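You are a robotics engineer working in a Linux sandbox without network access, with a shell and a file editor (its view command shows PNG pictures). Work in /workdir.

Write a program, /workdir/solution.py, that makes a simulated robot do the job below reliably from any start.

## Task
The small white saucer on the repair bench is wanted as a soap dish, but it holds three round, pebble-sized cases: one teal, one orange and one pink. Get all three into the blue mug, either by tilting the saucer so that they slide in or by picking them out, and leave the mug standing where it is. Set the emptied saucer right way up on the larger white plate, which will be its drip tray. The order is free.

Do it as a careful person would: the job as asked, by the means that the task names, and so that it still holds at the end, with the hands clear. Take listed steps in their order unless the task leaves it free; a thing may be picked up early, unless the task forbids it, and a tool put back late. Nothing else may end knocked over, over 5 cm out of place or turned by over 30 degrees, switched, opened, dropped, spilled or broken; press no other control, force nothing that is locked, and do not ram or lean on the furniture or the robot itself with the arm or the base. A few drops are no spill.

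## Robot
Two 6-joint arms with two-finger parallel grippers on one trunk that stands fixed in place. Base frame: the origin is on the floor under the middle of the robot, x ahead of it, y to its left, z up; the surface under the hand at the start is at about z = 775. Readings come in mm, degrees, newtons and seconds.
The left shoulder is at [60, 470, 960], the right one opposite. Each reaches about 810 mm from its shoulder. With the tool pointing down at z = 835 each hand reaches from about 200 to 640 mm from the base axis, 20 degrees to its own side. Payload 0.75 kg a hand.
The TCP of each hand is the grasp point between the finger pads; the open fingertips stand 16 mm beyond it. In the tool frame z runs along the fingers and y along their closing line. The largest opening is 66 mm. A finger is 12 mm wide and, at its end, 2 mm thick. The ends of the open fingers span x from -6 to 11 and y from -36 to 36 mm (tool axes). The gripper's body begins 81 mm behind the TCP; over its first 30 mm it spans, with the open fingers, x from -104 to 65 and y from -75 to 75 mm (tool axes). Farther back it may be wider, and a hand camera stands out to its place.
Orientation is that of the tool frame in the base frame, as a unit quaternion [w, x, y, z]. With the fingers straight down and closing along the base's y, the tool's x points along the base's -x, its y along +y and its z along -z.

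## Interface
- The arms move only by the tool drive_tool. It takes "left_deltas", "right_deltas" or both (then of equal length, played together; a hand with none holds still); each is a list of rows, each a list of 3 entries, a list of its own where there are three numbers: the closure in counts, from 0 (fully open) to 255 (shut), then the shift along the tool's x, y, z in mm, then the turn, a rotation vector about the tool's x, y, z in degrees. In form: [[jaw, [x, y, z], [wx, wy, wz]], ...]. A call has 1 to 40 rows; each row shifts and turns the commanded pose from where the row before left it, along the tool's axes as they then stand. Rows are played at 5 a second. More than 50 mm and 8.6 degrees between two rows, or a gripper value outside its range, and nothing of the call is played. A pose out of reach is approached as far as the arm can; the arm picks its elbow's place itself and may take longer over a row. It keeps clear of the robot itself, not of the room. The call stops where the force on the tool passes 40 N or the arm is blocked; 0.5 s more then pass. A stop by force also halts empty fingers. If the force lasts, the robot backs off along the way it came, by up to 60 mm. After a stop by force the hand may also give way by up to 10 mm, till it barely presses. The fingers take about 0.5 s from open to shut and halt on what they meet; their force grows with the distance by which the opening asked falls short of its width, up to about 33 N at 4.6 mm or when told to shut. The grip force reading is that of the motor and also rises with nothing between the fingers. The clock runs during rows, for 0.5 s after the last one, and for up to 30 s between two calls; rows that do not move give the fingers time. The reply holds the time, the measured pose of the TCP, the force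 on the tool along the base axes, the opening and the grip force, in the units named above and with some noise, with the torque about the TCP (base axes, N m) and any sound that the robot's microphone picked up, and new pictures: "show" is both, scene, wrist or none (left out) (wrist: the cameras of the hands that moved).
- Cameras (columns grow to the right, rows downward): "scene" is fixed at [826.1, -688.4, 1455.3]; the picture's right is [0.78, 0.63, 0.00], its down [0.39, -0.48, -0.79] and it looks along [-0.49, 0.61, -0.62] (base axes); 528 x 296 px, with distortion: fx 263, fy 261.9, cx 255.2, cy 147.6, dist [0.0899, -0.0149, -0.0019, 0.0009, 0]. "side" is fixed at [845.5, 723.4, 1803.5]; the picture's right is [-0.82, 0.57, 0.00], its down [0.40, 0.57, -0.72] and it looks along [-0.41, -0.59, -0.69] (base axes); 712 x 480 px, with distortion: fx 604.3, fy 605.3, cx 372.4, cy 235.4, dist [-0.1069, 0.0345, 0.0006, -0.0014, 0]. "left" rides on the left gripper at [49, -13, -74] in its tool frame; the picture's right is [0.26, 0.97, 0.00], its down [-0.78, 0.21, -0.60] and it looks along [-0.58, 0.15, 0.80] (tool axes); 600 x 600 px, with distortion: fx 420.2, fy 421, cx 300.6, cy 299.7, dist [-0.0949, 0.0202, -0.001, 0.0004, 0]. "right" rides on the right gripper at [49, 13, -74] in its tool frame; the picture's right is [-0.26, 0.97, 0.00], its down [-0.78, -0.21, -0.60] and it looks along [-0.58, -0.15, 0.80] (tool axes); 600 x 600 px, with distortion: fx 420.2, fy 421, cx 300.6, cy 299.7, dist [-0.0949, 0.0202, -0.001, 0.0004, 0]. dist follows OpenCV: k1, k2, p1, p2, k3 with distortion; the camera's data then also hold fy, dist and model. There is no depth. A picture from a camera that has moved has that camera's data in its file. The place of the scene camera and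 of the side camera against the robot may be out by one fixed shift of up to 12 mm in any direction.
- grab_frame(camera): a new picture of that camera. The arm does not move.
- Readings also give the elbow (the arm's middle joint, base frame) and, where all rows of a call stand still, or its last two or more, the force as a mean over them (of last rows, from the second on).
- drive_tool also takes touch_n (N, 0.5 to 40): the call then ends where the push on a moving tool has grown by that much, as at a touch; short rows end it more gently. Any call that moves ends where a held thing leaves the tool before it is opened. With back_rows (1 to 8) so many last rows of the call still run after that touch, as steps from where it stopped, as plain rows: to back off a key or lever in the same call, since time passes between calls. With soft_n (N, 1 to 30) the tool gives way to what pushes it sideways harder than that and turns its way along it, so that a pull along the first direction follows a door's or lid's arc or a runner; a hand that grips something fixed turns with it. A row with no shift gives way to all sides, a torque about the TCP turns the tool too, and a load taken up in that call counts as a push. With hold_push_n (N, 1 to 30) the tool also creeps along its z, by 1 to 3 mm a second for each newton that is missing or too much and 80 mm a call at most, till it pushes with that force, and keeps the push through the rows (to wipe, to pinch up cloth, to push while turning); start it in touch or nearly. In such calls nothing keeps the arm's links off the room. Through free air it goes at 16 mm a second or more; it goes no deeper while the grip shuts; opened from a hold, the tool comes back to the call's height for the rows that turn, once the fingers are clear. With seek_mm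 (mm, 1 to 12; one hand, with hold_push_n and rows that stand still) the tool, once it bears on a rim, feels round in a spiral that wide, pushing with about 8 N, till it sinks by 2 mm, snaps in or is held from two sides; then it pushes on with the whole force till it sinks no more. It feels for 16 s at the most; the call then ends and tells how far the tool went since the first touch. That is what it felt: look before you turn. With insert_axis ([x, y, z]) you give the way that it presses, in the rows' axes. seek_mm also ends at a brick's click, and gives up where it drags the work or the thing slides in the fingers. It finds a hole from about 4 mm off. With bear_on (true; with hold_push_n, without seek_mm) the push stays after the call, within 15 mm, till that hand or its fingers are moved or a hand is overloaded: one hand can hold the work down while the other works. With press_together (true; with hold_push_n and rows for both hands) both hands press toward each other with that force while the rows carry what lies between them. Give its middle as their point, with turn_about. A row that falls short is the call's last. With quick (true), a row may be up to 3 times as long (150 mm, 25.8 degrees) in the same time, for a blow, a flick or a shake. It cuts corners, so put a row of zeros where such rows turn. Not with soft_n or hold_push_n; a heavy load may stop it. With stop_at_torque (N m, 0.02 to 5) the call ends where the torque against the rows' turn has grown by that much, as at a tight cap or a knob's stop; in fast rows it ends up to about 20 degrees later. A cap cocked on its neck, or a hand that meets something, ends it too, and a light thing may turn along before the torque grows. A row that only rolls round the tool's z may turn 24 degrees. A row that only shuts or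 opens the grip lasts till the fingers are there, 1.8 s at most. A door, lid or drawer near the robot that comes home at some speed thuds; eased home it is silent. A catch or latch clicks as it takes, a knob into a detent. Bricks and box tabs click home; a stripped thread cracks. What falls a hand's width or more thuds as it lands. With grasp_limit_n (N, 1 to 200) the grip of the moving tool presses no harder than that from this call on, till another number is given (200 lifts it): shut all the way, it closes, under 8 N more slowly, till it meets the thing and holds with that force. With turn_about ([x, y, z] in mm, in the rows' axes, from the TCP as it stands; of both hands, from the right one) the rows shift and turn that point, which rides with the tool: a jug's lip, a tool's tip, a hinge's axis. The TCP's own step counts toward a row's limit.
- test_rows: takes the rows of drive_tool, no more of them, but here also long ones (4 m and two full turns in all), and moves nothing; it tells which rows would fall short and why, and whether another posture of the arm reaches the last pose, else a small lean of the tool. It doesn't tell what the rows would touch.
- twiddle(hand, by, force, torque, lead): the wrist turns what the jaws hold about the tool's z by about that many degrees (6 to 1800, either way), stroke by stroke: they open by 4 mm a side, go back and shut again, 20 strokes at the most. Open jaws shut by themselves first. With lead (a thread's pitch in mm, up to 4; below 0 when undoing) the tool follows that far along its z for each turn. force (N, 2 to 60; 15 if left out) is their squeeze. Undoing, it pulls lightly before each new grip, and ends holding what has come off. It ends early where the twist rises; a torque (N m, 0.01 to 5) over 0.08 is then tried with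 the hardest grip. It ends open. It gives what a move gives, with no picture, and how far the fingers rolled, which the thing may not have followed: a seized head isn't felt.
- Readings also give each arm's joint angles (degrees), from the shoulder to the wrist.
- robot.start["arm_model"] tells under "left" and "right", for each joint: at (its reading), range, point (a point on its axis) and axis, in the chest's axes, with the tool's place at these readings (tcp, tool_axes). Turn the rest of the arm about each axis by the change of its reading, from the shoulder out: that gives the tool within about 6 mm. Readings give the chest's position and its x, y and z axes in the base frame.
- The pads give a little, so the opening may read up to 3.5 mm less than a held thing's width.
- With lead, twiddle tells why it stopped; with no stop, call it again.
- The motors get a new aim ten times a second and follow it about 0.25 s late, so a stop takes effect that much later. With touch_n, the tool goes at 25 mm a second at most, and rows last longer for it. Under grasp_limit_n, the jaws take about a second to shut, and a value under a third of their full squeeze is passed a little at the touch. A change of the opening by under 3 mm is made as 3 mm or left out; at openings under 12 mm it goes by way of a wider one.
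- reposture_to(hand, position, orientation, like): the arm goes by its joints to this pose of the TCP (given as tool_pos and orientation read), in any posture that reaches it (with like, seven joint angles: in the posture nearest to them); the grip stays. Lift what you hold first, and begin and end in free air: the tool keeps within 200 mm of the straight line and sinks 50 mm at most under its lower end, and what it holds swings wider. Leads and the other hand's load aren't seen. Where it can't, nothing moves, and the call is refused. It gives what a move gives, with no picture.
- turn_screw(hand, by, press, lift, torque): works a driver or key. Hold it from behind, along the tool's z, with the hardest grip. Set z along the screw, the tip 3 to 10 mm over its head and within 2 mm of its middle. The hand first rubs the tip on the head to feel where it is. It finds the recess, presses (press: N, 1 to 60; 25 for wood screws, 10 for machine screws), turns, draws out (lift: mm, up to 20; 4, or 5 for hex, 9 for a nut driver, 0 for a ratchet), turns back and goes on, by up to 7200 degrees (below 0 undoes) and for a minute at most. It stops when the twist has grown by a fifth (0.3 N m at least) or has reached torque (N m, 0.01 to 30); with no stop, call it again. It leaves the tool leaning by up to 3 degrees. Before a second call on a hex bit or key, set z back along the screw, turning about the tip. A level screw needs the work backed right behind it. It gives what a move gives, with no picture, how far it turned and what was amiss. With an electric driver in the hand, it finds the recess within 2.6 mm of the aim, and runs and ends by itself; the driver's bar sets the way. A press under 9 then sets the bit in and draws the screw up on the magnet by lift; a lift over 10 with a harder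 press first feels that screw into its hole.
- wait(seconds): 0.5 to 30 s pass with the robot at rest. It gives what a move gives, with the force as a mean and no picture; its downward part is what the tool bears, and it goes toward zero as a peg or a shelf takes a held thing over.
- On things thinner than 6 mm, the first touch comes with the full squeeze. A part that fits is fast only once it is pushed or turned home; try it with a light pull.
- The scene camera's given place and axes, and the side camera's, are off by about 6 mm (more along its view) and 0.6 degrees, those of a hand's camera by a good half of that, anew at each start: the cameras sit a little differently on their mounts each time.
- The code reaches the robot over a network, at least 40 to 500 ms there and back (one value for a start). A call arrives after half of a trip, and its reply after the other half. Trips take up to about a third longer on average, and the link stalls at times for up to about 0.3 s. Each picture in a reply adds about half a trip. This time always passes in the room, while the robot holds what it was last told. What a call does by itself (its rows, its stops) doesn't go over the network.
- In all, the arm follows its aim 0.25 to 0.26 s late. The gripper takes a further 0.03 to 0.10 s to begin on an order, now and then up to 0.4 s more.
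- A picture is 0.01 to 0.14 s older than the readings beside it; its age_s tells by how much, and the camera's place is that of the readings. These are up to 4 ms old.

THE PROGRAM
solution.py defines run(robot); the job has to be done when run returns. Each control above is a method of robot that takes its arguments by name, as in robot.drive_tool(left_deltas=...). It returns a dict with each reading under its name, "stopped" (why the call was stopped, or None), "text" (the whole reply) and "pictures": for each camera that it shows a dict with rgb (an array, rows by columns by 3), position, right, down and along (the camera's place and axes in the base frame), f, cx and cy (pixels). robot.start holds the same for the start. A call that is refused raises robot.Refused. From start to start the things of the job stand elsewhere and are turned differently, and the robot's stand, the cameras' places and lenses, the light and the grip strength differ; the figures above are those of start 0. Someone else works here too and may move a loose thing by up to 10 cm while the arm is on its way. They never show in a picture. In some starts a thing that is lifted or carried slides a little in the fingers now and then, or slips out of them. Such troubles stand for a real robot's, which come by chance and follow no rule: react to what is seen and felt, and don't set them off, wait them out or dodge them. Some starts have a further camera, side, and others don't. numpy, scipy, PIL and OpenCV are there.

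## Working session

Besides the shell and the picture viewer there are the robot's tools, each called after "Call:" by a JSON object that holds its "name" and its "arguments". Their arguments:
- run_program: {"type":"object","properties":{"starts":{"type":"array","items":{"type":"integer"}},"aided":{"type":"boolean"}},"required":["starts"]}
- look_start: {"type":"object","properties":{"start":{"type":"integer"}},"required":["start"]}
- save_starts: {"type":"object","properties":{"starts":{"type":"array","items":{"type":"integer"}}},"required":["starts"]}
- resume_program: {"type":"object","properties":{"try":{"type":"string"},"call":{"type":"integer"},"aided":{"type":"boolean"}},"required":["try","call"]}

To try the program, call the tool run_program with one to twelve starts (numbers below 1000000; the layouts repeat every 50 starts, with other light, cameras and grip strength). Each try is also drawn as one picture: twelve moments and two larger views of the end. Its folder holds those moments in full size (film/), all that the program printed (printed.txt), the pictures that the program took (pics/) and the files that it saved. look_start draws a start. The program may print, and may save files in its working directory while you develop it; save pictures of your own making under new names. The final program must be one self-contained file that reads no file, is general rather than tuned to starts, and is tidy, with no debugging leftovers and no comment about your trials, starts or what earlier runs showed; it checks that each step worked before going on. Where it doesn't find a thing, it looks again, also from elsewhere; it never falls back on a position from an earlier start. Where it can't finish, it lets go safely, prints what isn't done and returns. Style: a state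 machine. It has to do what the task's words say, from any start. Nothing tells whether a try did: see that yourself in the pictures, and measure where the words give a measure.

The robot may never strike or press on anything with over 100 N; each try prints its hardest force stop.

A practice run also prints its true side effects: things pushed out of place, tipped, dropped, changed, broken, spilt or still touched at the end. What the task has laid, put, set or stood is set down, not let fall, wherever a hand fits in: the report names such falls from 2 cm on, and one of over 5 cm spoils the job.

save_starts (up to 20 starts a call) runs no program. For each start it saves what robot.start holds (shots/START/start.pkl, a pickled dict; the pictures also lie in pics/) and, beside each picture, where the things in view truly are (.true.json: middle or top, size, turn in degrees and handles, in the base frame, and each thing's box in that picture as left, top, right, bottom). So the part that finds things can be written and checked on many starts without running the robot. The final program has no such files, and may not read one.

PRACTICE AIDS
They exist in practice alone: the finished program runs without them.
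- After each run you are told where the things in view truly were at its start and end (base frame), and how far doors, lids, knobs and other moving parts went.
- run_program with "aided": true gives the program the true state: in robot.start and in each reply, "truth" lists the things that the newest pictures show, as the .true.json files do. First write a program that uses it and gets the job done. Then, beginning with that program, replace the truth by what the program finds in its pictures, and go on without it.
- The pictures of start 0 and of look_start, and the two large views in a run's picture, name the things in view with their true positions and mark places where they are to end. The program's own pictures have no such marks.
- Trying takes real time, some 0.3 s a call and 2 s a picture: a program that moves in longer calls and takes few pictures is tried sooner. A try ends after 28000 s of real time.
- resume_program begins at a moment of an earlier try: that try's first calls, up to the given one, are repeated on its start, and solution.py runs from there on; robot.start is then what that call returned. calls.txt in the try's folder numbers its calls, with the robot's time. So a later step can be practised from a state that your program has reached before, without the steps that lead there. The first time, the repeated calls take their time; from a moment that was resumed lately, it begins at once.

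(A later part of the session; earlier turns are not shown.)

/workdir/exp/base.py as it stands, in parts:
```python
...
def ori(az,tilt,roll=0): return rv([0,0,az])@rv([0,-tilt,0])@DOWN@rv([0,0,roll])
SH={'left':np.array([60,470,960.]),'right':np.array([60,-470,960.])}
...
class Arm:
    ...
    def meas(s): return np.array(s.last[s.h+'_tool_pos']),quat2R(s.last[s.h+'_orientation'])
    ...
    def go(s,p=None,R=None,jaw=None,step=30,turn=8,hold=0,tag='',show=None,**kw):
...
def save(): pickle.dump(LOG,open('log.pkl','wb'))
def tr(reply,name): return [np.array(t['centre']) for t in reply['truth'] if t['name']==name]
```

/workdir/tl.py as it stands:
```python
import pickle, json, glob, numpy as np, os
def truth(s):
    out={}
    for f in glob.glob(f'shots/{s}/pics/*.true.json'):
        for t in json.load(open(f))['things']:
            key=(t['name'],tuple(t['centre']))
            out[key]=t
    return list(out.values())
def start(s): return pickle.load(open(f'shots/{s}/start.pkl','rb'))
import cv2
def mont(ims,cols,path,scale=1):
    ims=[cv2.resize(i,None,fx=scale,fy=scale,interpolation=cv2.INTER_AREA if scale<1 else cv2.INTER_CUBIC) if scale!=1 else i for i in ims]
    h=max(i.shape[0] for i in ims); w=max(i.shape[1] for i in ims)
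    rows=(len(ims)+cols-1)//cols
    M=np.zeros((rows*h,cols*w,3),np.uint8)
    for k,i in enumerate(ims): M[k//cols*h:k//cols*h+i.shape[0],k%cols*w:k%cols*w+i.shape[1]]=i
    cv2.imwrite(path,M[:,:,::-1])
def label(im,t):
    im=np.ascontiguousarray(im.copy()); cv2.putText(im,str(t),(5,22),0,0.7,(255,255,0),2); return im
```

```bash
cd /workdir; mkdir -p src; cat > src/a_vision.py <<'E'
"""Empty a saucer's three cases into a mug, then set the saucer on a plate.

Lengths are in mm and angles in degrees, in the robot's base frame unless said otherwise.
"""
import itertools
from dataclasses import dataclass, field, replace

import cv2
import numpy as np
from scipy.ndimage import map_coordinates, maximum_filter
from scipy.spatial.transform import Rotation

UP = np.array([0.0, 0.0, 1.0])
BENCH_Z = 775.0
WORK_X, WORK_Y = (230.0, 760.0), (-560.0, 560.0)


# ---------------------------------------------------------------- geometry

def turn(vector):
    return Rotation.from_rotvec(vector, degrees=True).as_matrix()


def turn_vector(matrix):
    return Rotation.from_matrix(matrix).as_rotvec(degrees=True)


def unit(vector):
    return vector / np.maximum(np.linalg.norm(vector, axis=-1, keepdims=True), 1e-9)


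def swing(start, end):
    """The shortest turn from one direction to another, as a rotation vector."""
    cross = np.cross(start, end)
    return unit(cross) * np.degrees(np.arctan2(np.linalg.norm(cross), start @ end))


def heading(azimuth):
    return np.array([np.cos(np.radians(azimuth)), np.sin(np.radians(azimuth)), 0.0])


def bearing(vector):
    return float(np.degrees(np.arctan2(vector[1], vector[0])))


def apart(a, b):
    """Distance in plan."""
    return float(np.hypot(a[0] - b[0], a[1] - b[1]))


def at_height(point, z):
    return np.array([point[0], point[1], z], float)


def revolve(profile, count=48):
    angles = np.arange(count) * 2 * np.pi / count
    return np.array([(r * np.cos(a), r * np.sin(a), z) for r, z in profile for a in angles])


# ---------------------------------------------------------------- the things

@dataclass(frozen=True)
class Shape:
    """A round thing. Its origin is the middle of its top; tone weighs R, G and B to make it stand out."""
    radius: float
    height: float
    profile: tuple
    tone: tuple = None


SAUCER = Shape(74.5, 20.0, ((73.3, 0.0), (74.6, -1.2), (73.8, -3.0)))
PLATE = Shape(99.3, 20.0, ((98.0, 0.0), (99.3, -1.2), (98.5, -3.0)))
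MUG = Shape(39.0, 95.0, ((37.0, -0.3),))
CASE_PROFILE = ((17.0, 0.0), (18.0, -1.0), (18.0, -19.0), (17.0, -20.0))
CASES = {"teal": Shape(18.0, 20.0, CASE_PROFILE, (-1.0, 1.0, 0.0)),
         "orange": Shape(18.0, 20.0, CASE_PROFILE, (0.0, 1.0, -1.0)),
         "pink": Shape(18.0, 20.0, CASE_PROFILE, (0.5, -1.0, 0.5))}
CASE_HUES = {"teal": (158, 200), "orange": (12, 46), "pink": (300, 352)}
BLUE_HUES = (200, 242)


@dataclass
class Fit:
    """Where a shape lies in a picture, and how well its outline was matched."""
    top: np.ndarray
    axis: np.ndarray
    matched: float = 0.0
    seen: float = 0.0
    covariance: np.ndarray = None


# ---------------------------------------------------------------- pictures

class View:
    """A picture with its camera model. hidden marks the pixels that the hand's own fingers cover."""

    def __init__(self, picture):
        rgb = cv2.GaussianBlur(np.asarray(picture["rgb"], np.float32), (0, 0), 0.8)
        brightest, darkest = rgb.max(axis=2), rgb.min(axis=2)
        greys = rgb[(brightest - darkest < 0.22 * brightest) & (darkest > 40) & (brightest < 250)]
        cast = np.median(greys / greys.mean(axis=1, keepdims=True), axis=0) if len(greys) > 200 else 1.0
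        self.rgb = np.where(darkest[..., None] > 248, rgb, rgb / cast).astype(np.float32)
        self.white = self.rgb.min(axis=2)
        self.hsv = cv2.cvtColor(self.rgb / 255, cv2.COLOR_RGB2HSV)
        self.hidden = np.zeros(self.white.shape, np.uint8)
        self.position = np.array(picture["position"], float)
        self.axes = Rotation.from_matrix(np.array([picture[k] for k in ("right", "down", "along")]).T).as_matrix()
        self.focal = np.array([picture["f"], picture.get("fy", picture["f"])])
        self.middle = np.array([picture["cx"], picture["cy"]])
        self.distortion = np.array(picture.get("dist", np.zeros(5)), float)

    def project(self, points):
        """Pixels of points; those far outside the field of view land far outside the picture."""
        local = (np.asarray(points) - self.position) @ self.axes
        flat = local[..., :2] / np.maximum(local[..., 2:], 1e-3)
        x, y = flat[..., 0], flat[..., 1]
        k1, k2, p1, p2, k3 = self.distortion
        r2 = np.minimum(x * x + y * y, 1.8)
        bent = flat * (1 + r2 * (k1 + r2 * (k2 + r2 * k3)))[..., None]
        x, y = np.clip(x, -1.4, 1.4), np.clip(y, -1.4, 1.4)
        bent += np.stack([2 * p1 * x * y + p2 * (r2 + 2 * x * x), p1 * (r2 + 2 * y * y) + 2 * p2 * x * y], axis=-1)
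        return np.clip(bent * self.focal + self.middle, -1e4, 1e4)

    def ray(self, pixel):
        matrix = np.array([[self.focal[0], 0, self.middle[0]], [0, self.focal[1], self.middle[1]], [0, 0, 1]])
        flat = cv2.undistortPoints(np.array([[pixel]], float), matrix, self.distortion)[0, 0]
        return self.axes @ np.append(flat, 1.0)

    def on_plane(self, pixel, z):
        ray = self.ray(pixel)
        return self.position + ray * (z - self.position[2]) / min(ray[2], -1e-3)

    @staticmethod
    def sample(image, pixels, outside=np.nan):
        return map_coordinates(np.asarray(image, np.float32), [pixels[..., 1], pixels[..., 0]], order=1, cval=outside)

    def shows(self, pixels):
        return self.sample(self.hidden, pixels, outside=1.0) == 0

    def coloured(self, hues, saturation=0.2):
        hue, strength, value = np.moveaxis(self.hsv, 2, 0)
        return (hue > hues[0]) & (hue < hues[1]) & (strength > saturation) & (strength * value > 0.05)

    def relief(self, shape):
        """The picture as one channel in which the shape is brighter than its surroundings."""
        return self.white if shape.tone is None else self.rgb @ np.array(shape.tone, np.float32)

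    def silhouette(self, points):
        """The corners of the convex outline of points, in order."""
        local = (points - self.position) @ self.axes
        ahead = local[:, 2] > 3
        if ahead.sum() < 3:
            return np.empty((0, 3))
        flat = (local[ahead, :2] / local[ahead, 2:]).astype(np.float32)
        return points[ahead][cv2.convexHull(flat, returnPoints=False)[:, 0]]

    def cover(self, points):
        """The pixels that a convex body covers."""
        mask = np.zeros(self.white.shape, np.uint8)
        corners = self.silhouette(points)
        if len(corners) > 2:
            edge = np.linspace(corners, np.roll(corners, -1, axis=0), 8, endpoint=False, axis=1).reshape(-1, 3)
            cv2.fillPoly(mask, [self.project(edge).round().astype(np.int32)], 1)
        return mask


def grown(mask, pixels):
    return cv2.dilate(mask.astype(np.uint8), np.ones((2 * pixels + 1, 2 * pixels + 1), np.uint8))


def body_points(shape, top, axis=UP):
    return top + revolve(shape.profile) @ turn(swing(UP, axis)).T


def outline(view, points, count=110):
    """Evenly spread points of a convex body's outline, with the outline's outward normals in the picture."""
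    corners = view.silhouette(points)
    if len(corners) < 3:
        return np.empty((0, 3)), np.empty((0, 2))
    corners = np.vstack([corners, corners[:1]])
    run = np.r_[0, np.cumsum(np.linalg.norm(np.diff(unit(corners - view.position), axis=0), axis=1))]
    marks = np.linspace(0, run[-1], count, endpoint=False)
    edge = np.stack([np.interp(marks, run, corners[:, k]) for k in range(3)], axis=1)
    pixels = view.project(edge)
    along = unit(np.roll(pixels, -1, axis=0) - np.roll(pixels, 1, axis=0))
    return edge, np.c_[along[:, 1], -along[:, 0]]


def find_edges(view, image, pixels, normals, reach, least):
    """Along each normal, the sharpest fall of the image within reach: its offset, and whether there is one."""
    steps = np.arange(-reach - 1.5, reach + 1.6, 0.5)
    places = pixels[:, None] + steps[None, :, None] * normals[:, None]
    values = np.where(view.shows(places), view.sample(image, places), np.nan)
    fall = np.nan_to_num(values[:, :-4] - values[:, 4:])
    best = 1 + np.argmax(np.sqrt(np.maximum(fall[:, 1:-1], 0)) * (1 - 0.4 * (steps[3:-3] / reach) ** 2), axis=1)
    before, peak, after = (fall[np.arange(len(fall)), best + k] for k in (-1, 0, 1))
    between = np.clip((before - after) / np.minimum(before - 2 * peak + after, -1e-6) / 2, -1, 1)
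    return steps[best + 2] + 0.5 * between, peak > least


def align(place, count, offsets, normals, prior, weight, tolerance):
    """Robust least squares for the change of `count` parameters that moves place(change) onto the edges found.

    prior(change) gives further residuals in standard deviations. Returns the change and its covariance.
    """
    change, nudge = np.zeros(count), 0.02
    origin = place(change)

    def residuals(x):
        return np.r_[np.sum((place(x) - origin) * normals, axis=1) - offsets, prior(x)]

    for scale in np.geomspace(4 * tolerance, tolerance, 5):
        errors = residuals(change)
        slopes = np.stack([(residuals(change + nudge * e) - errors) / nudge for e in np.eye(count)], axis=1)
        weights = np.ones(len(errors))
        weights[:len(offsets)] = weight / (1 + (errors[:len(offsets)] / scale) ** 2) ** 2
        covariance = np.linalg.inv(slopes.T @ (slopes * weights[:, None]))
        change -= covariance @ slopes.T @ (weights * errors)
    return change, covariance


def fit_shape(view, shape, top, axis=UP, slack=15.0, rise=8.0, lean=3.0, image=None, skip=None, least=10.0):
    """Match a shape's outline to the picture's edges, from a guess that is good to slack mm in the picture's plane,
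    rise mm along the axis and lean degrees. Edges that border on the mask skip are left out."""
    image = view.relief(shape) if image is None else image
    guess, frame = np.array(top, float), turn(swing(UP, axis))
    top, tilt = guess.copy(), np.zeros(2)
    widest = float(np.clip(slack * view.focal[0] / np.linalg.norm(guess - view.position), 4, 60))
    for reach in [*np.geomspace(widest, 3, 5), 3.0]:
        tilted = turn(frame[:, :2] @ tilt) @ frame[:, 2]
        edge, normals = outline(view, body_points(shape, top, tilted))
        if len(edge) == 0:
            return Fit(top, tilted)
        pixels = view.project(edge)
        offsets, found = find_edges(view, image, pixels, normals, reach, least)
        seen = view.shows(pixels)
        if skip is not None:
            clear = view.sample(skip, pixels + (offsets * found + 3)[:, None] * normals, outside=0.0) == 0
            seen, found = seen & clear, found & clear
        if found.sum() < 10:
            return Fit(top, tilted, 0.0, float(seen.mean()))
        arms = edge[found] - top

        def place(x):
            return view.project(top + x[:3] + arms @ turn(frame[:, :2] @ x[3:]).T)

        def prior(x):
            return np.r_[(top + x[:3] - guess) @ frame / [3 * slack, 3 * slack, rise], (tilt + x[3:]) / lean]

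        tolerance = max(reach / 3, 1.2)
        change, covariance = align(place, 5, offsets[found], normals[found], prior, 0.6 / tolerance ** 2, tolerance)
        top, tilt = top + change[:3], tilt + change[3:]
    close = found & seen & (np.abs(offsets) < 1.5)
    return Fit(top, turn(frame[:, :2] @ tilt) @ frame[:, 2], float(close.sum() / max(seen.sum(), 1)),
               float(seen.mean()), covariance)


def ring_candidates(view, shape, z, near=None, within=None, count=4):
    """Likely middles of a bright, level ring of the shape's size at height z, best first."""
    step = 3.0
    xs, ys = np.arange(WORK_X[0] - 110, WORK_X[1] + 110, step), np.arange(WORK_Y[0] - 110, WORK_Y[1] + 110, step)
    grid = np.stack([*np.meshgrid(xs, ys), np.full((len(ys), len(xs)), z)], axis=-1)
    pixels = view.project(grid)
    plan = cv2.GaussianBlur(np.sqrt(view.sample(view.white, pixels, outside=0.0)), (0, 0), 0.8)
    slope = np.stack(np.gradient(plan)[::-1]) * (1 - grown(~view.shows(pixels), 2))
    slope /= np.hypot(*slope) + 0.3
    half = int(1.3 * shape.radius / step) + 3
    dx, dy = np.meshgrid(np.arange(-half, half + 1) * step, np.arange(-half, half + 1) * step)
    distance = np.maximum(np.hypot(dx, dy), 1e-6)
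    score = np.zeros(plan.shape)
    for scale in (0.92, 0.96, 1.0, 1.04, 1.08):
        ring = np.exp(-0.5 * ((distance - scale * shape.profile[0][0]) / 2.5) ** 2)
        ring /= ring.sum() * distance
        score = np.maximum(score, -cv2.filter2D(slope[0], -1, ring * dx) - cv2.filter2D(slope[1], -1, ring * dy))
    allowed = (np.abs(grid[..., 0] - np.mean(WORK_X)) < np.ptp(WORK_X) / 2) & (np.abs(grid[..., 1]) < WORK_Y[1])
    if near is not None:
        allowed &= np.hypot(grid[..., 0] - near[0], grid[..., 1] - near[1]) < within
    if shape is MUG:
        collar = ((distance > 33) & (distance < 55)).astype(float)
        blue = view.sample(view.coloured(BLUE_HUES, 0.4), pixels, outside=0.0)
        score *= np.clip(cv2.filter2D(blue, -1, collar / collar.sum()) / 0.08, 0, 1)
    score *= allowed
    peaks = np.argwhere((score == maximum_filter(score, 11)) & (score > 0.07))
    return [grid[i, j] for i, j in sorted(peaks, key=lambda p: -score[p[0], p[1]])[:count]]
E
cat > t_coarse.py <<'E'
import sys,time; sys.path.insert(0,'src')
from a_vision import *
from tl import *
np.set_printoptions(precision=1,suppress=True,linewidth=200)
def tops(T):
    o={}
    for t in T:
        c=np.array(t['centre'])
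        if t['name']=='saucer': o['saucer']=at_height(c,t['foot_top_z'][1])
        if t['name']=='side plate': o['plate']=at_height(c,t['foot_top_z'][1])
        if t['name']=='mug': o['mug']=at_height(c-18.6*heading(t['yaw']),t['foot_top_z'][1])
    return o
if __name__=='__main__':
  for s in range(30):
    st=start(s); T=tops(truth(s))
    for c in sys.argv[1:]:
        v=View(st['pictures'][c]); line=f'{s:2d} {c:5s}'
        for n,sh in(('saucer',SAUCER),('plate',PLATE),('mug',MUG)):
            fs=[fit_shape(v,sh,g,slack=10) for g in ring_candidates(v,sh,T[n][2])]
            good=[f for f in fs if apart(f.top,T[n])<35]; bad=[f for f in fs if apart(f.top,T[n])>=35]
            line+=f' | {n[0]} '
            if good: f=max(good,key=lambda f:f.matched*f.seen); line+=f'{f.matched:.2f} {f.seen:.2f} {f.top-T[n]}'
            else: line+='MISS'
            if bad: f=max(bad,key=lambda f:f.matched*f.seen); line+=f' (bad {f.matched*f.seen:.2f} dz{f.top[2]-T[n][2]:.0f})'
        print(line)
E
time python3 t_coarse.py scene side
```

```text
 0 scene | s 1.00 1.00 [ 0.4 -6.9  4.3] (bad 0.49 dz-2) | p 1.00 1.00 [ 2.7 -4.8  5.2] (bad 0.53 dz-7) | m 1.00 1.00 [ -1.  -17.4   6.2] (bad 0.61 dz-6)
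 0 side  | s 1.00 1.00 [-7.  -4.9  0.8] (bad 0.55 dz6) | p 0.84 1.00 [-5.6 -3.4  2.8] (bad 0.54 dz-4) | m 1.00 1.00 [-0.6  4.  16.7] (bad 0.45 dz5)
 1 scene | s 1.00 1.00 [-16.7   3.6  -0.7] (bad 0.46 dz7) | p 0.95 1.00 [-16.4   7.7   2.8] (bad 0.41 dz-2) | m 0.96 1.00 [-5.2  9.8 22.2] (bad 0.40 dz2)
 1 side  | s 1.00 1.00 [-11.1  -6.7   7.7] (bad 0.35 dz6) | p 1.00 1.00 [-10.4  -4.5   8.6] (bad 0.45 dz-6) | m 0.98 1.00 [ -6.5 -15.1  13.2] (bad 0.54 dz-0)
 2 scene | s 1.00 1.00 [-9.3  6.   8.7] (bad 0.54 dz-2) | p 1.00 1.00 [-11.1  -0.3  14.3] (bad 0.55 dz-7) | m 1.00 1.00 [-10.   10.7   7.1] (bad 0.75 dz-4)
 2 side  | s 1.00 1.00 [-5.   3.5 -2.1] (bad 0.33 dz8) | p 1.00 1.00 [-3.3  7.   3.7] (bad 0.41 dz-8) | m 1.00 1.00 [ 7.4  5.9 23.3] (bad 0.31 dz-1)
 3 scene | s 0.74 1.00 [ 2.9  9.1 -0.9] (bad 0.65 dz7) | p 0.86 1.00 [ 0.9 11.7 -1.6] (bad 0.50 dz-5) | m 1.00 1.00 [-1.3 21.2 15.5] (bad 0.48 dz-1)
 3 side  | s 1.00 1.00 [ 4.1 -9.4  3.9] (bad 0.45 dz2) | p 1.00 1.00 [ 3.9 -8.8  5.8] (bad 0.47 dz-3) | m 0.98 1.00 [  2.8 -18.    7.6] (bad 0.65 dz-4)
 4 scene | s 0.97 1.00 [ 1.4  1.4 12.5] (bad 0.43 dz9) | p 0.96 1.00 [ 1.2 -0.2 12.7] (bad 0.47 dz-6) | m 0.99 1.00 [ 7.4  5.4 24.7] (bad 0.29 dz0)
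 4 side  | s 1.00 1.00 [-6.9 -8.2  8.6] (bad 0.45 dz-0) | p 1.00 1.00 [ -7.3 -10.   12. ] (bad 0.55 dz-6) | m 1.00 1.00 [ -6.5 -12.   10.4] (bad 0.55 dz-6)
 5 scene | s 0.94 1.00 [  5.3 -13.1   1.5] (bad 0.47 dz-1) | p 0.95 1.00 [  9.5 -13.2   4.6] (bad 0.34 dz-3) | m 1.00 1.00 [  6.  -11.2  13.7] (bad 0.42 dz-5)
 5 side  | s 1.00 1.00 [ 0.8 10.9  2.6] (bad 0.39 dz11) | p 1.00 1.00 [-1.8  8.3  8. ] (bad 0.46 dz-3) | m 1.00 1.00 [-4.   4.5  7.4] (bad 0.56 dz-4)
 6 scene | s 1.00 1.00 [1.5 3.9 8.9] (bad 0.71 dz-1) | p 1.00 1.00 [-0.7  0.7 12.8] (bad 0.55 dz-8) | m 1.00 1.00 [2.5 5.8 7.1] (bad 0.79 dz-4)
 6 side  | s 1.00 1.00 [0.3 4.9 8.3] (bad 0.46 dz6) | p 0.89 1.00 [1.8 5.5 9.9] (bad 0.45 dz-4) | m 1.00 1.00 [ 3.9 15.  26.3] (bad 0.43 dz5)
 7 scene | s 1.00 1.00 [-12.2  -2.9   4.6] (bad 0.44 dz3) | p 1.00 1.00 [-9.7 -0.5  6.4] (bad 0.49 dz-6) | m 1.00 1.00 [ -9.6 -13.3   9.8] (bad 0.47 dz-4)
 7 side  | s 1.00 1.00 [-5.9 -0.2  8.3] (bad 0.47 dz7) | p 0.85 1.00 [-5.   0.3 10.5] (bad 0.35 dz-2) | m 1.00 1.00 [ 1.3  9.6 26.8] (bad 0.35 dz-5)
 8 scene | s 1.00 1.00 [ 18.3 -12.2  11.8] (bad 0.59 dz4) | p 1.00 1.00 [ 18.2 -15.   12.3] (bad 0.63 dz-5) | m 0.97 1.00 [15.3 -0.4 20.7] (bad 0.55 dz-3)
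 8 side  | s 1.00 1.00 [ 1.5 -5.1  4.4] (bad 0.37 dz10) | p 1.00 1.00 [ 2.5 -3.9  7.1] (bad 0.55 dz-7) | m 1.00 1.00 [  3.9 -13.8  11.6] (bad 0.50 dz-6)
 9 scene | s 1.00 1.00 [-19.1   8.3   6. ] (bad 0.65 dz-1) | p 1.00 1.00 [-17.6   6.5   8.3] (bad 0.51 dz-8) | m 1.00 1.00 [-22.6   6.7   7.2] (bad 0.77 dz-5)
 9 side  | s 1.00 1.00 [-1.9  3.3  5.4] (bad 0.54 dz6) | p 1.00 1.00 [-2.3  7.2  6.6] (bad 0.52 dz-6) | m 1.00 1.00 [-6.  17.1 24.9] (bad 0.38 dz-1)
10 scene | s 1.00 1.00 [  8.1 -13.1   4.5] (bad 0.40 dz0) | p 1.00 1.00 [  6.5 -12.2   6.6] (bad 0.47 dz-7) | m 1.00 1.00 [ 11.4 -22.3  12.8] (bad 0.49 dz-7)
10 side  | s 1.00 1.00 [-5.9 -3.2  5.4] (bad 0.35 dz11) | p 1.00 1.00 [-5.4 -1.2  8.3] (bad 0.46 dz-5) | m 1.00 1.00 [-2.8  4.8 30.7] (bad 0.33 dz-5)
11 scene | s 1.00 1.00 [-7.  -2.3 -1.5] (bad 0.60 dz6) | p 0.75 1.00 [-5.8  0.5  2.7] (bad 0.53 dz8) | m 1.00 1.00 [12.7 11.2 17.9] (bad 0.26 dz2)
11 side  | s 1.00 1.00 [-6.4  7.7  8.3] (bad 0.30 dz3) | p 1.00 1.00 [-5.1  9.7  6.5] (bad 0.46 dz-7) | m 0.86 1.00 [-4.6  2.4 11.7] (bad 0.45 dz-7)
12 scene | s 1.00 1.00 [-6.2  1.9  0.7] (bad 0.32 dz3) | p 1.00 1.00 [-6.3  4.3  2.7] (bad 0.57 dz-7) | m 1.00 1.00 [ 5.2  7.2 23.3] (bad 0.30 dz0)
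12 side  | s 1.00 1.00 [-12.1  -8.5   9.8] (bad 0.33 dz-1) | p 1.00 1.00 [-9.5 -8.7 11. ] (bad 0.46 dz-5) | m 0.94 1.00 [-13.1 -10.7  10.3] (bad 0.54 dz-1)
13 scene | s 1.00 1.00 [1.2 1.8 0.7] (bad 0.49 dz7) | p 0.99 1.00 [-0.2  3.8  2.9] (bad 0.52 dz-5) | m 1.00 1.00 [12.   6.6 25.5] (bad 0.45 dz2)
13 side  | s 1.00 1.00 [-0.6 -7.9  3.2] (bad 0.38 dz12) | p 1.00 1.00 [-1.9 -5.8  2.9] (bad 0.45 dz-5) | m 1.00 1.00 [  1.4 -20.   10.8] (bad 0.54 dz-6)
14 scene | s 1.00 1.00 [-9.  -1.1  3.5] (bad 0.68 dz-1) | p 1.00 1.00 [-10.   -5.5   7.3] (bad 0.60 dz-3) | m 1.00 1.00 [-10.9  -2.2   5.4] (bad 0.78 dz-3)
14 side  | s 1.00 1.00 [-5.3 -3.4  9.6] (bad 0.51 dz17) | p 1.00 1.00 [-3.7 -4.  11.5] (bad 0.55 dz-5) | m 0.95 1.00 [-5.  -8.1 11.1] (bad 0.64 dz-1)
15 scene | s 1.00 1.00 [-4.4 10.2 11.9] (bad 0.36 dz8) | p 1.00 1.00 [-2.5  2.7 14.2] (bad 0.59 dz-7) | m 1.00 1.00 [-8.3 18.2  8.7] (bad 0.67 dz-1)
15 side  | s 1.00 1.00 [-1.9 -1.8  6.1] (bad 0.53 dz6) | p 0.74 1.00 [ 0.4  5.8 16.5] (bad 0.33 dz-5) | m 0.88 1.00 [ 5.8 13.5 24.6] (bad 0.45 dz1)
16 scene | s 0.96 1.00 [ 8.1 -4.3  9.3] (bad 0.59 dz8) | p 0.76 1.00 [ 9.6 -2.3 10.2] (bad 0.62 dz-5) | m MISS (bad 0.33 dz1)
16 side  | s 1.00 1.00 [ 6.7 -7.5 13. ] (bad 0.49 dz1) | p 1.00 1.00 [ 9.3 -9.9 16.2] (bad 0.55 dz-5) | m 0.96 1.00 [ 2.8 -4.  10. ] (bad 0.57 dz-6)
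17 scene | s 1.00 1.00 [-11.3  -2.2  -1.2] (bad 0.51 dz6) | p 0.75 1.00 [-10.3   0.8   1.5] (bad 0.52 dz-3) | m 1.00 1.00 [ 6.5  6.9 18.2] (bad 0.42 dz11)
17 side  | s 1.00 1.00 [ -9.8 -11.9   4.9] (bad 0.54 dz24) | p 1.00 1.00 [-9.1 -9.8  5.5] (bad 0.55 dz-5) | m 1.00 1.00 [ -8.5 -24.7   8.4] (bad 0.76 dz-3)
18 scene | s 1.00 1.00 [-2.8 -6.2  6.3] (bad 0.49 dz6) | p 0.98 1.00 [-1.1 -6.3  8.5] (bad 0.48 dz-5) | m 1.00 1.00 [ 0.7  3.6 26.1] (bad 0.41 dz-5)
18 side  | s 1.00 1.00 [ 3.3 -8.2 10.1] (bad 0.28 dz3) | p 1.00 1.00 [ 3.1 -7.5 10.3] (bad 0.50 dz-6) | m 1.00 1.00 [  2.  -12.3  11.9] (bad 0.57 dz-6)
19 scene | s 1.00 1.00 [-0.7 -4.6  8.1] (bad 0.53 dz2) | p 1.00 1.00 [-1.7 -9.9  7.3] (bad 0.57 dz-4) | m 1.00 1.00 [-1.9  4.9 13.8] (bad 0.56 dz-1)
19 side  | s 1.00 1.00 [-6.9  1.1  5.8] (bad 0.42 dz16) | p 1.00 1.00 [-6.2  2.3  6.8] (bad 0.55 dz-4) | m 1.00 1.00 [-9.9 -6.1  8.3] (bad 0.55 dz-5)
20 scene | s 1.00 1.00 [-4.9 16.2  6.7] (bad 0.44 dz17) | p 1.00 1.00 [-4.6 15.8  7.6] (bad 0.53 dz-6) | m 1.00 1.00 [-1.5 10.  10.7] (bad 0.64 dz-7)
20 side  | s 1.00 1.00 [-9.1  9.   3.8] (bad 0.37 dz-2) | p 1.00 1.00 [-6.   8.8  5.5] (bad 0.50 dz-3) | m 1.00 1.00 [-13.3  -2.6  10.4] (bad 0.58 dz-5)
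21 scene | s 1.00 1.00 [-2.8  1.2  4.4] (bad 0.56 dz-2) | p 1.00 1.00 [-4.2 -0.2  6.6] (bad 0.56 dz-5) | m 1.00 1.00 [-4.2 -2.3  7.1] (bad 0.76 dz-5)
21 side  | s 1.00 1.00 [0.8 2.1 9.3] (bad 0.45 dz8) | p 0.97 1.00 [ 1.3  3.3 11.6] (bad 0.47 dz-4) | m 1.00 1.00 [ 4.  11.6 31.6] (bad 0.33 dz-7)
22 scene | s 1.00 1.00 [ 7.1 -9.2  7.9] (bad 0.46 dz-3) | p 1.00 1.00 [  7.9 -10.5  11.2] (bad 0.48 dz-9) | m 0.87 1.00 [  8.4 -11.8   9.2] (bad 0.51 dz-3)
22 side  | s 1.00 1.00 [ 7.3 -5.7  1.2] (bad 0.42 dz5) | p 1.00 1.00 [ 8.3 -5.4 -0. ] (bad 0.54 dz-9) | m 1.00 1.00 [10.3  4.8 19.9] (bad 0.27 dz4)
23 scene | s 1.00 1.00 [-2.  -2.1  6.2] (bad 0.55 dz7) | p 0.72 1.00 [ 0.8 -1.  10. ] (bad 0.55 dz-3) | m 1.00 1.00 [ 8.3  9.  24.6] (bad 0.21 dz0)
23 side  | s 1.00 1.00 [-12.8  -2.    5.8] (bad 0.35 dz5) | p 1.00 1.00 [-11.   -0.9   5.3] (bad 0.46 dz-5) | m 1.00 1.00 [-11.  -10.8  12.9] (bad 0.34 dz1)
24 scene | s 1.00 1.00 [6.2 4.6 5.7] (bad 0.39 dz-1) | p 1.00 1.00 [8.6 5.2 6. ] (bad 0.47 dz-5) | m 1.00 1.00 [ 4.8 -0.6  8.5] (bad 0.42 dz-1)
24 side  | s 1.00 1.00 [-8.3  2.   4.3] (bad 0.28 dz-1) | p 0.99 1.00 [-7.2  3.1  7.5] (bad 0.46 dz-3) | m 1.00 1.00 [ 1.2  0.6 26.8] (bad 0.23 dz-0)
25 scene | s 0.98 1.00 [ 1.  -6.8  2.5] (bad 0.66 dz5) | p 0.73 1.00 [-0.  -8.3  1.6] (bad 0.57 dz-3) | m MISS (bad 0.49 dz7)
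25 side  | s 1.00 1.00 [ 0.1 -6.7  4.6] (bad 0.53 dz0) | p 1.00 1.00 [ 1.7 -4.9  5.5] (bad 0.53 dz-4) | m 0.94 1.00 [  1.1 -18.6   8. ] (bad 0.39 dz0)
26 scene | s 1.00 1.00 [-16.7 -10.9  11.4] (bad 0.43 dz-4) | p 1.00 1.00 [-18.1 -10.6  16.9] (bad 0.45 dz-6) | m 0.99 1.00 [-5.4 -9.6 23.2] (bad 0.26 dz-0)
26 side  | s 1.00 1.00 [-4.   3.8  1.6] (bad 0.54 dz4) | p 1.00 1.00 [-3.8  6.4  1.7] (bad 0.51 dz2) | m 1.00 1.00 [-4.5 11.8 20. ] (bad 0.45 dz-2)
27 scene | s 1.00 1.00 [-0.6 -3.3  5.2] (bad 0.55 dz7) | p 0.77 1.00 [-1.  -0.7  8.8] (bad 0.58 dz-5) | m 1.00 1.00 [ 7.  11.1 25.4] (bad 0.40 dz5)
27 side  | s 1.00 1.00 [ 7.4 -3.8 12.2] (bad 0.46 dz17) | p 1.00 1.00 [ 8.1 -2.6 12. ] (bad 0.56 dz-6) | m 0.98 1.00 [ 5.8 -7.2 12.3] (bad 0.52 dz-0)
28 scene | s 1.00 1.00 [10.  -4.5  8.5] (bad 0.47 dz-7) | p 1.00 1.00 [ 11.4 -11.2  13.8] (bad 0.55 dz-7) | m 1.00 1.00 [ 5.6 -2.6  5.9] (bad 0.46 dz-3)
28 side  | s 1.00 1.00 [15.6  7.5  1.8] (bad 0.48 dz5) | p 1.00 1.00 [17.3  9.9  2.8] (bad 0.29 dz-5) | m 1.00 1.00 [16.9 19.6 22.1] (bad 0.32 dz-4)
29 scene | s 1.00 1.00 [-12.    3.7   7.1] (bad 0.38 dz-5) | p 1.00 1.00 [-12.2   5.    8.7] (bad 0.52 dz-6) | m 0.69 1.00 [-9.5  0.2  9.1] (bad 0.54 dz-8)
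29 side  | s 1.00 1.00 [-4.5 10.5  4.2] (bad 0.33 dz7) | p 1.00 1.00 [-2.6 11.4  6.4] (bad 0.45 dz-5) | m 1.00 1.00 [ 5.6 11.8 24.4] (bad 0.27 dz0)
real	0m37.531s
user	0m37.308s
sys	0m0.264s
```

```bash
cd /workdir; cat > t_mount.py <<'E'
import sys,time; sys.path.insert(0,'src')
from a_vision import *
from tl import *
from scipy.optimize import minimize
np.set_printoptions(precision=1,suppress=True,linewidth=200)
def q2R(q): return Rotation.from_quat(q,scalar_first=True).as_matrix()
off=np.array([0,0,6.7])
E=[((9.09,2.56,9.3),(14.1,12.78,-15),.08,1,20),((9.0,0,9.3),(-.46,-.06,9.26),.1,.9,10),((-.46,-.06,9.26),(-9.02,2.32,-15),.05,1.6,25)]
def model(w):
    P=[];D=[]
    for sg in(-1,1):
        for a,b,lo,hi,n in E:
            a=(np.array(a)+off+[0,w/2,0])*[1,sg,1]; b=(np.array(b)+off+[0,w/2,0])*[1,sg,1]
            for t in np.linspace(lo,hi,n): P.append(a+t*(b-a)); D.append(unit(b-a))
    return np.array(P),np.array(D)
P,D=model(66)
res={'left':[],'right':[]}; vis=[]
for s in range(30):
    st=start(s)
    for h in res:
        v=View(st['pictures'][h]); pt=np.array(st[h+'_tool_pos']); Rt=q2R(st[h+'_orientation'])
        v.position=Rt.T@(v.position-pt); v.axes=Rt.T@v.axes; given=v.position.copy()
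        u=v.project(P); t=unit(v.project(P+D)-u); n=np.c_[t[:,1],-t[:,0]]
        def grads(sg):
            g=cv2.GaussianBlur(np.sqrt(v.rgb),(0,0),sg); return np.gradient(g,axis=1),np.gradient(g,axis=0)
        def score(X,G):
            u=v.project(P-X[:,None]); i=np.clip(u.round().astype(int),0,599)
            g=np.linalg.norm(G[0][i[...,1],i[...,0]]*n[:,:1]+G[1][i[...,1],i[...,0]]*n[:,1:],axis=-1)
            return (g/(g+.12)).mean(1)
        g=np.stack(np.meshgrid(np.arange(-8,8.1,.5),np.arange(-8,8.1,.5),np.arange(-16,16.1,1)),-1).reshape(-1,3)@v.axes.T
        sc=np.concatenate([score(c,G) for G in [grads(1.2)] for c in np.array_split(g,10)]); x=g[sc.argmax()]
        g=x+np.stack(np.meshgrid(*[np.arange(-.6,.61,.1)]*2,np.arange(-1.5,1.51,.2)),-1).reshape(-1,3)@v.axes.T
        sc=score(g,grads(.6)); x=g[sc.argmax()]
        res[h].append(np.r_[x,x@v.axes,given]); 
        im=st['pictures'][h]['rgb'].copy()
        for q in v.project(P-x): cv2.circle(im,tuple(q.round().astype(int).tolist()),1,(255,0,0),-1)
        vis.append(im[120:450])
        print(s,h,given,x,round(sc.max(),2),end=' | ' if h=='left' else '\n')
for h in res: print(h,np.mean(res[h],0),np.std(res[h],0))
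mont(vis[:18],3,'v/a.png')
E
time python3 t_mount.py
```

```text
0 left [ 47.8 -12.9 -74.7] [0.8 0.2 4.6] 0.79 | 0 right [ 47.8  12.8 -73.6] [ 0.3 -2.9  6.5] 0.84
1 left [ 48.5 -12.1 -74.8] [0.  2.6 0.4] 0.77 | 1 right [ 48.   13.2 -73.2] [ 6.9  1.8 -1.3] 0.79
2 left [ 48.5 -12.2 -74.4] [-0.   0.5  2.7] 0.81 | 2 right [ 47.7  13.1 -73.4] [ 6.8  1.7 -6.9] 0.87
3 left [ 49.1 -13.5 -74.5] [0.6 4.5 0.2] 0.92 | 3 right [ 49.5  13.3 -73.4] [-4.4 -2.6 -0.6] 0.84
4 left [ 48.4 -12.5 -74.4] [ 1.5  1.2 -1.5] 0.85 | 4 right [ 47.7  13.2 -73.3] [ 2.7 -4.4 -4.8] 0.84
5 left [ 47.9 -13.1 -74.6] [ 6.9 -0.8 -2. ] 0.75 | 5 right [ 48.   12.4 -73.3] [-2.7 -3.8  7.2] 0.85
6 left [ 47.8 -13.3 -74.7] [ 5.1  2.4 -1.4] 0.84 | 6 right [ 48.6  12.3 -73. ] [-1.5 -1.3  1. ] 0.74
7 left [ 47.8 -12.6 -74.9] [5.  1.9 0.1] 0.78 | 7 right [ 47.9  12.5 -73.1] [ 0.7  3.5 -2.9] 0.84
8 left [ 49.4 -13.3 -74.4] [ 1.9 -4.1  2. ] 0.84 | 8 right [ 49.1  12.7 -73.7] [0.3 0.6 6.2] 0.85
9 left [ 48.1 -12.7 -74.7] [-2.1 -1.7  1.7] 0.79 | 9 right [ 47.9  12.6 -73.6] [ 2.7  2.5 -0.5] 0.8
10 left [ 48.5 -12.  -74.7] [ 1.3 -1.2  3.8] 0.71 | 10 right [ 48.1  13.2 -73.5] [ 5.4  3.6 -4.1] 0.87
11 left [ 47.5 -12.7 -74.8] [ 0.8 -2.1 -0.1] 0.85 | 11 right [ 48.   12.4 -72.8] [-3.  -0.8  0. ] 0.76
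12 left [ 48.6 -12.3 -74.6] [ 7.1 -0.5 -1.9] 0.78 | 12 right [ 48.1  13.2 -73.3] [ 0.4 -1.8 -3.4] 0.81
13 left [ 49.5 -12.9 -74.6] [ 3.5  1.8 -5.2] 0.78 | 13 right [ 48.9  13.3 -73.4] [-1.7  0.7  3.8] 0.82
14 left [ 48.6 -12.2 -74.4] [1.5 0.8 0.8] 0.87 | 14 right [ 48.3  13.6 -73.7] [ 3.2  2.7 -2.6] 0.81
15 left [ 48.2 -12.7 -74.3] [-1.7 -2.5  0.4] 0.81 | 15 right [ 48.   12.5 -73.6] [ 3.9  3.6 -4.1] 0.84
16 left [ 49.4 -12.8 -74.5] [ 2.6  1.6 -1. ] 0.84 | 16 right [ 48.9  13.2 -73.1] [ 3.4  1.8 -7.3] 0.92
17 left [ 47.5 -12.6 -74.6] [ 4.2 -2.8 -3.8] 0.8 | 17 right [ 47.7  13.1 -73. ] [2.4 1.6 3.4] 0.85
18 left [ 49.5 -12.9 -74.7] [-4.8  1.9  2.8] 0.76 | 18 right [ 48.8  13.6 -73. ] [ 2.7  1.3 -5.4] 0.8
19 left [ 48.2 -13.1 -74.6] [-0.9  3.   1.7] 0.82 | 19 right [ 46.5  11.6 -70.6] [ 8.3  4.5 -9.5] 0.93
20 left [ 47.7 -13.  -74.8] [ 6.8 -4.5  0.2] 0.82 | 20 right [ 48.2  12.4 -72.8] [-0.7  0.6  3. ] 0.84
21 left [ 48.9 -13.5 -74.4] [ 1.3 -0.5  2.4] 0.84 | 21 right [ 49.2  12.4 -73. ] [ 6.6  3.  -5.5] 0.9
22 left [ 49.1 -13.  -74.5] [ 0.5  3.1 -0.9] 0.87 | 22 right [ 49.   13.4 -73.3] [-2.   0.2  2.2] 0.88
23 left [ 48.  -12.  -75.1] [-3.8 -2.2  3.5] 0.8 | 23 right [ 47.9  12.4 -73.2] [ 4.1  2.4 -3.7] 0.81
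24 left [ 48.  -12.6 -74.9] [3.3 3.3 1.6] 0.83 | 24 right [ 47.8  12.6 -73.1] [-0.7  0.6 -6. ] 0.86
25 left [ 49.2 -13.2 -74.8] [ 2.9  0.9 -1.7] 0.88 | 25 right [ 48.9  12.7 -73.5] [ 3.1  1.1 -3.4] 0.95
26 left [ 49.  -12.1 -74.6] [-0.6 -1.5  6.2] 0.85 | 26 right [ 48.8  13.6 -73.5] [-4.5 -5.5  4.3] 0.86
27 left [ 48.7 -13.6 -74.8] [ 0.7  1.1 -3.3] 0.79 | 27 right [ 49.1  12.4 -73.3] [-0.8  0.7  0.7] 0.84
28 left [ 49.2 -13.6 -74.7] [ 1.5 -2.2  1.4] 0.77 | 28 right [ 49.4  12.8 -73.2] [-5.   0.   5.5] 0.79
29 left [ 47.5 -13.3 -75.1] [-2.7  6.2  3.2] 0.77 | 29 right [ 48.2  12.1 -73. ] [ 4.3  0.  -8. ] 0.78
left [  1.4   0.3   0.6   0.7  -1.4  -0.3  48.5 -12.8 -74.7] [2.9 2.5 2.5 2.4 2.1 3.3 0.6 0.5 0.2]
right [  1.4   0.5  -1.2   0.1  -0.4  -1.8  48.3  12.8 -73.2] [3.6 2.5 4.6 1.9 2.3 5.6 0.6 0.5 0.5]
real	1m3.776s
user	0m57.747s
sys	0m6.212s
```

View /workdir/v/a.png

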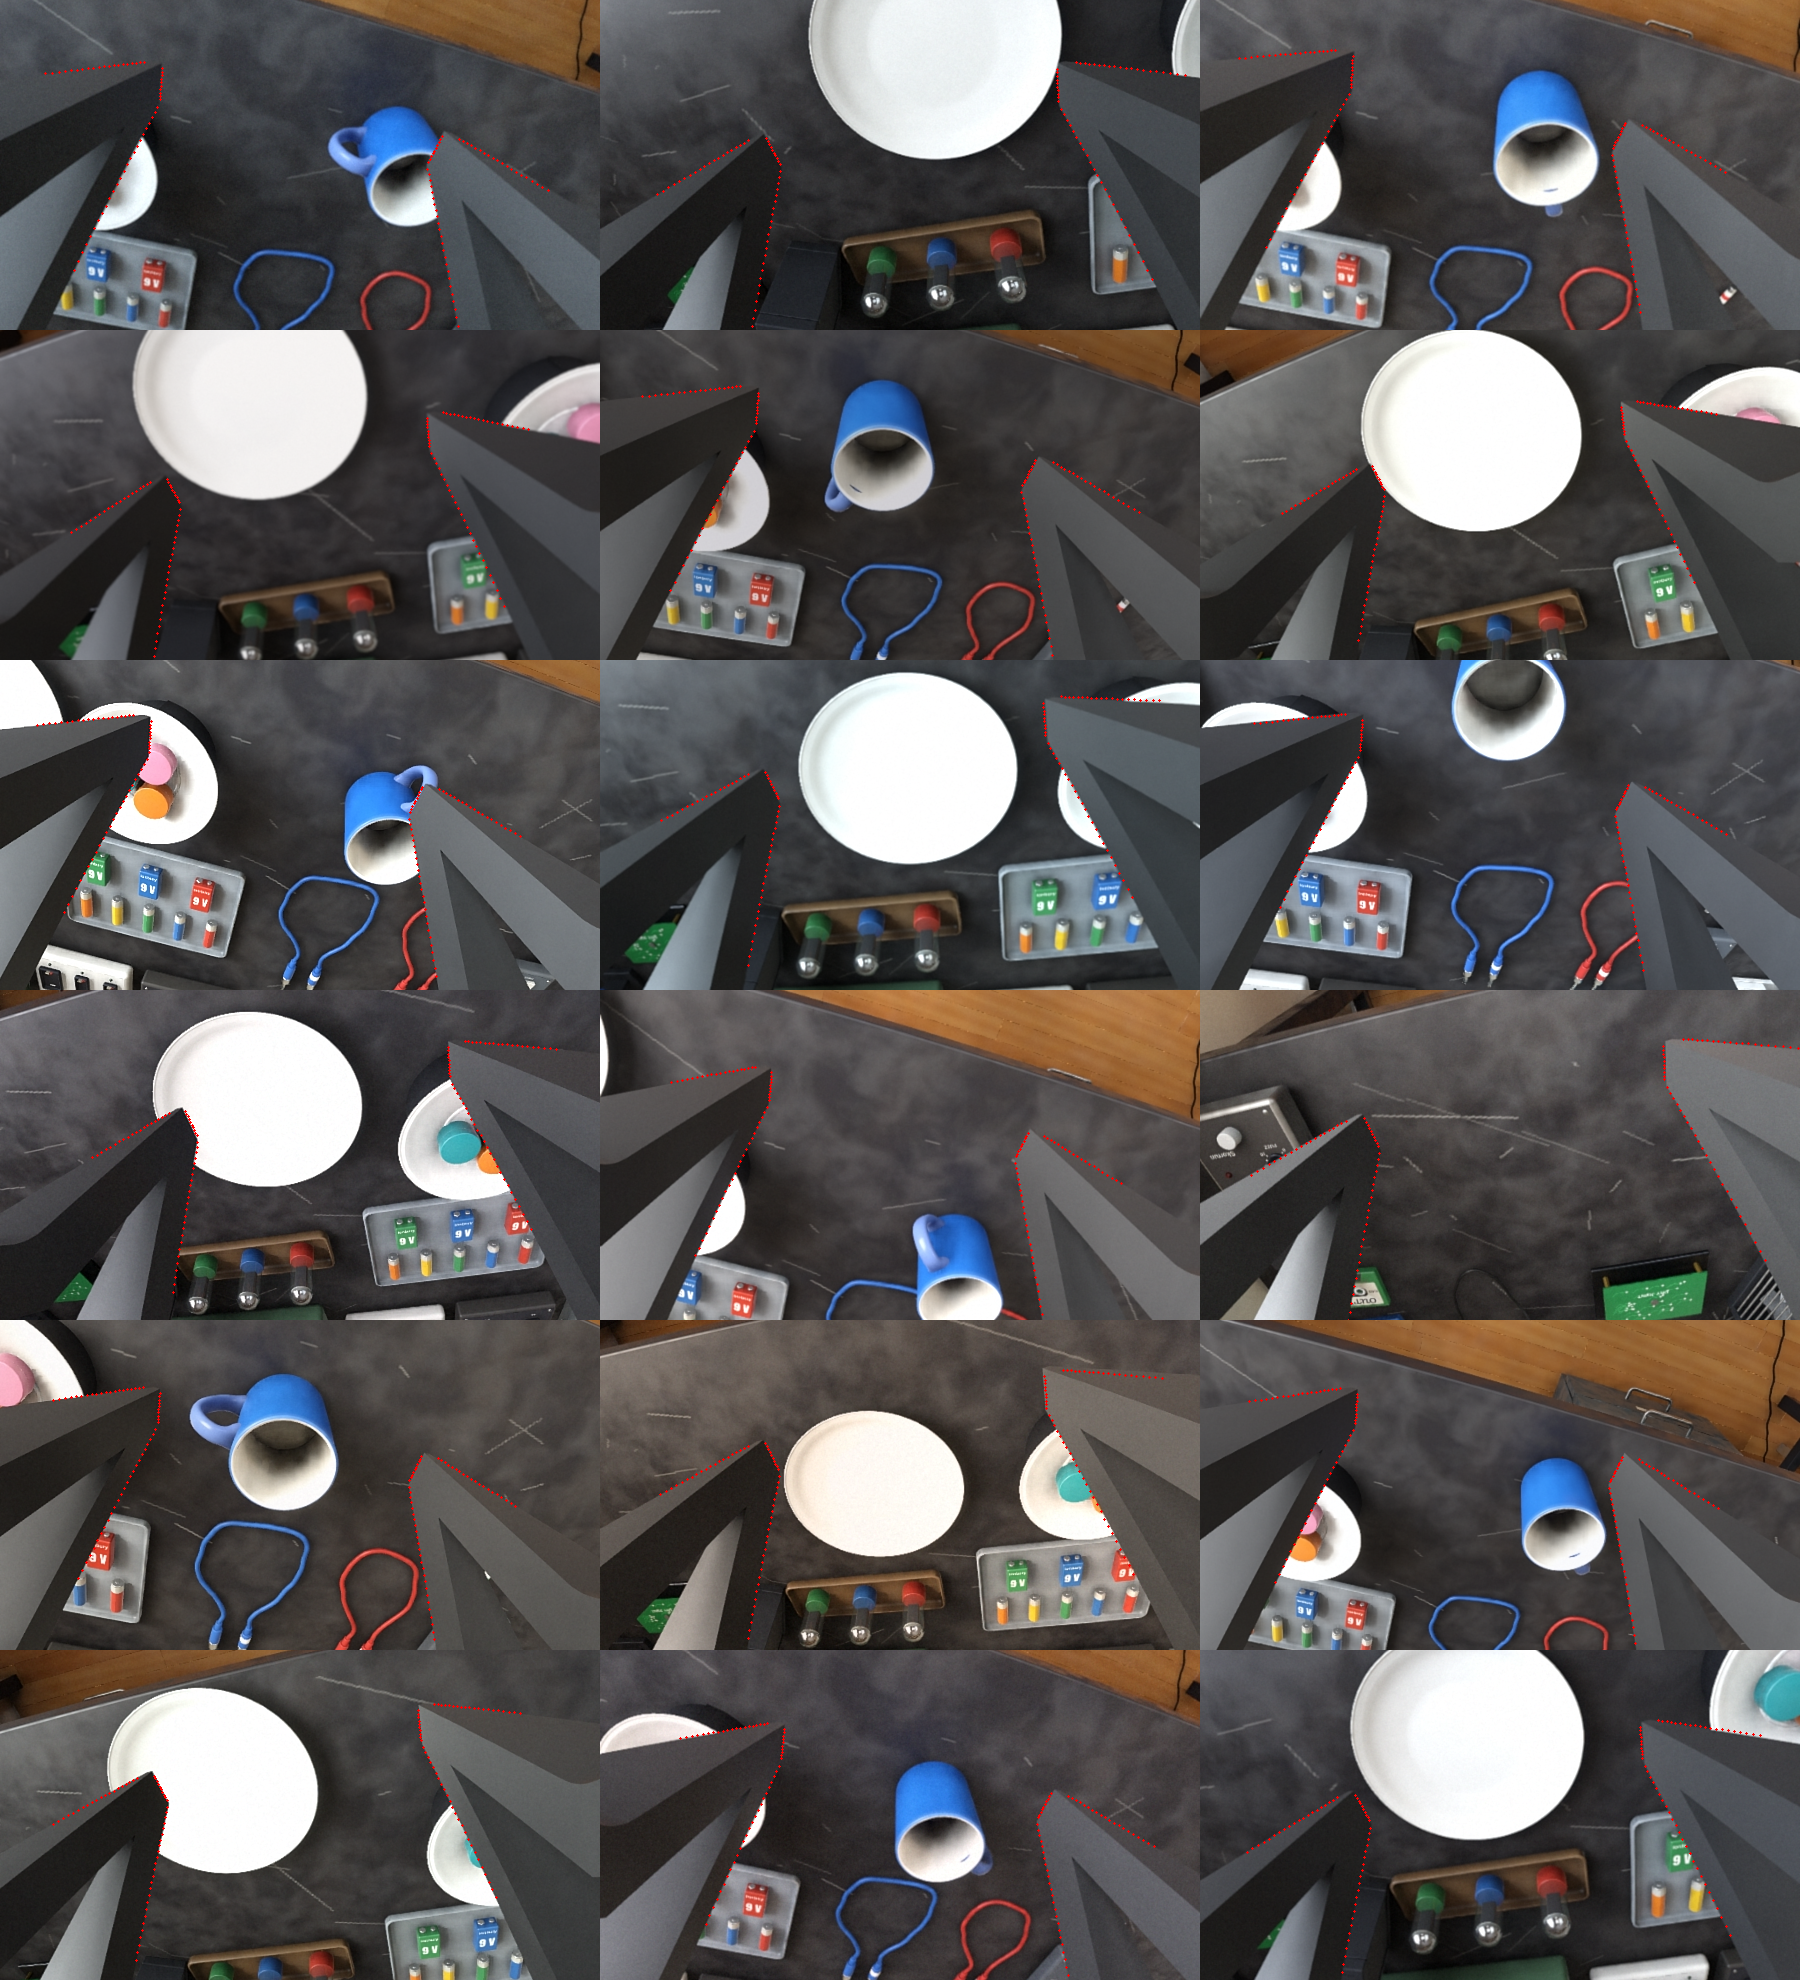

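```bash
cd /workdir; cat > exp/e3.py <<'E'
def run(robot):
    L=Arm(robot,'left'); Rr=Arm(robot,'right')
    S=tr(robot.start,'saucer')[0]
    try:
        Rr.go([300,-400,1080],tag='park')
        for tilt,reach in ((30,570),(30,585),(30,595)):
            az=-49; u=np.array([np.cos(np.radians(az)),np.sin(np.radians(az)),0]); R=ori(az,tilt)
            W=SH['left']+u*np.sqrt(reach**2-90**2)+[0,0,90]; G=W+200*R[:,2]
            G[2]=max(G[2],885)
            L.go(G-110*R[:,2],R,tag=f'hover{reach}',hold=2)
            L.go(G-35*R[:,2],R,tag='near',step=12,hold=2)
            L.go(G,R,tag='at',step=6,hold=2)
            for k in range(3):
                L.go(L.p+G-L.meas()[0],tag='fix',hold=2); print('     left',L.meas()[0]-G)
            G2=G+[0,0,4]
            for k in range(4):
                L.go(L.p+G2-L.meas()[0],tag='up4',hold=2); print('     left',L.meas()[0]-G2)
            G2=G2-u*4
            for k in range(3):
                L.go(L.p+G2-L.meas()[0],tag='back4',hold=2); print('     left',L.meas()[0]-G2)
        L.go([330,330,1000],ori(-30,0),tag='away')
        L.go([350,330,830],ori(-30,0),tag='low',hold=2)
        L.go([350,330,770],tag='touch',step=4,touch_n=6); print(L.last['text'])
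        L.p=L.meas()[0]; L.R=L.meas()[1]
        L.go(hold=2,tag='zero')
        L.go(L.p+[0,0,60],hold=2,tag='up60')
        L.go(L.p+[0,0,-30],hold=2,tag='down30')
        L.go(L.p+[0,0,100],hold=2,tag='up')
        print(robot.test_rows(left_deltas=[[0,[0,0,0],[0,0,200]]])['text'])
    finally: save()
E
cat exp/base.py exp/e3.py > solution.py
```

```text
(no output)
```

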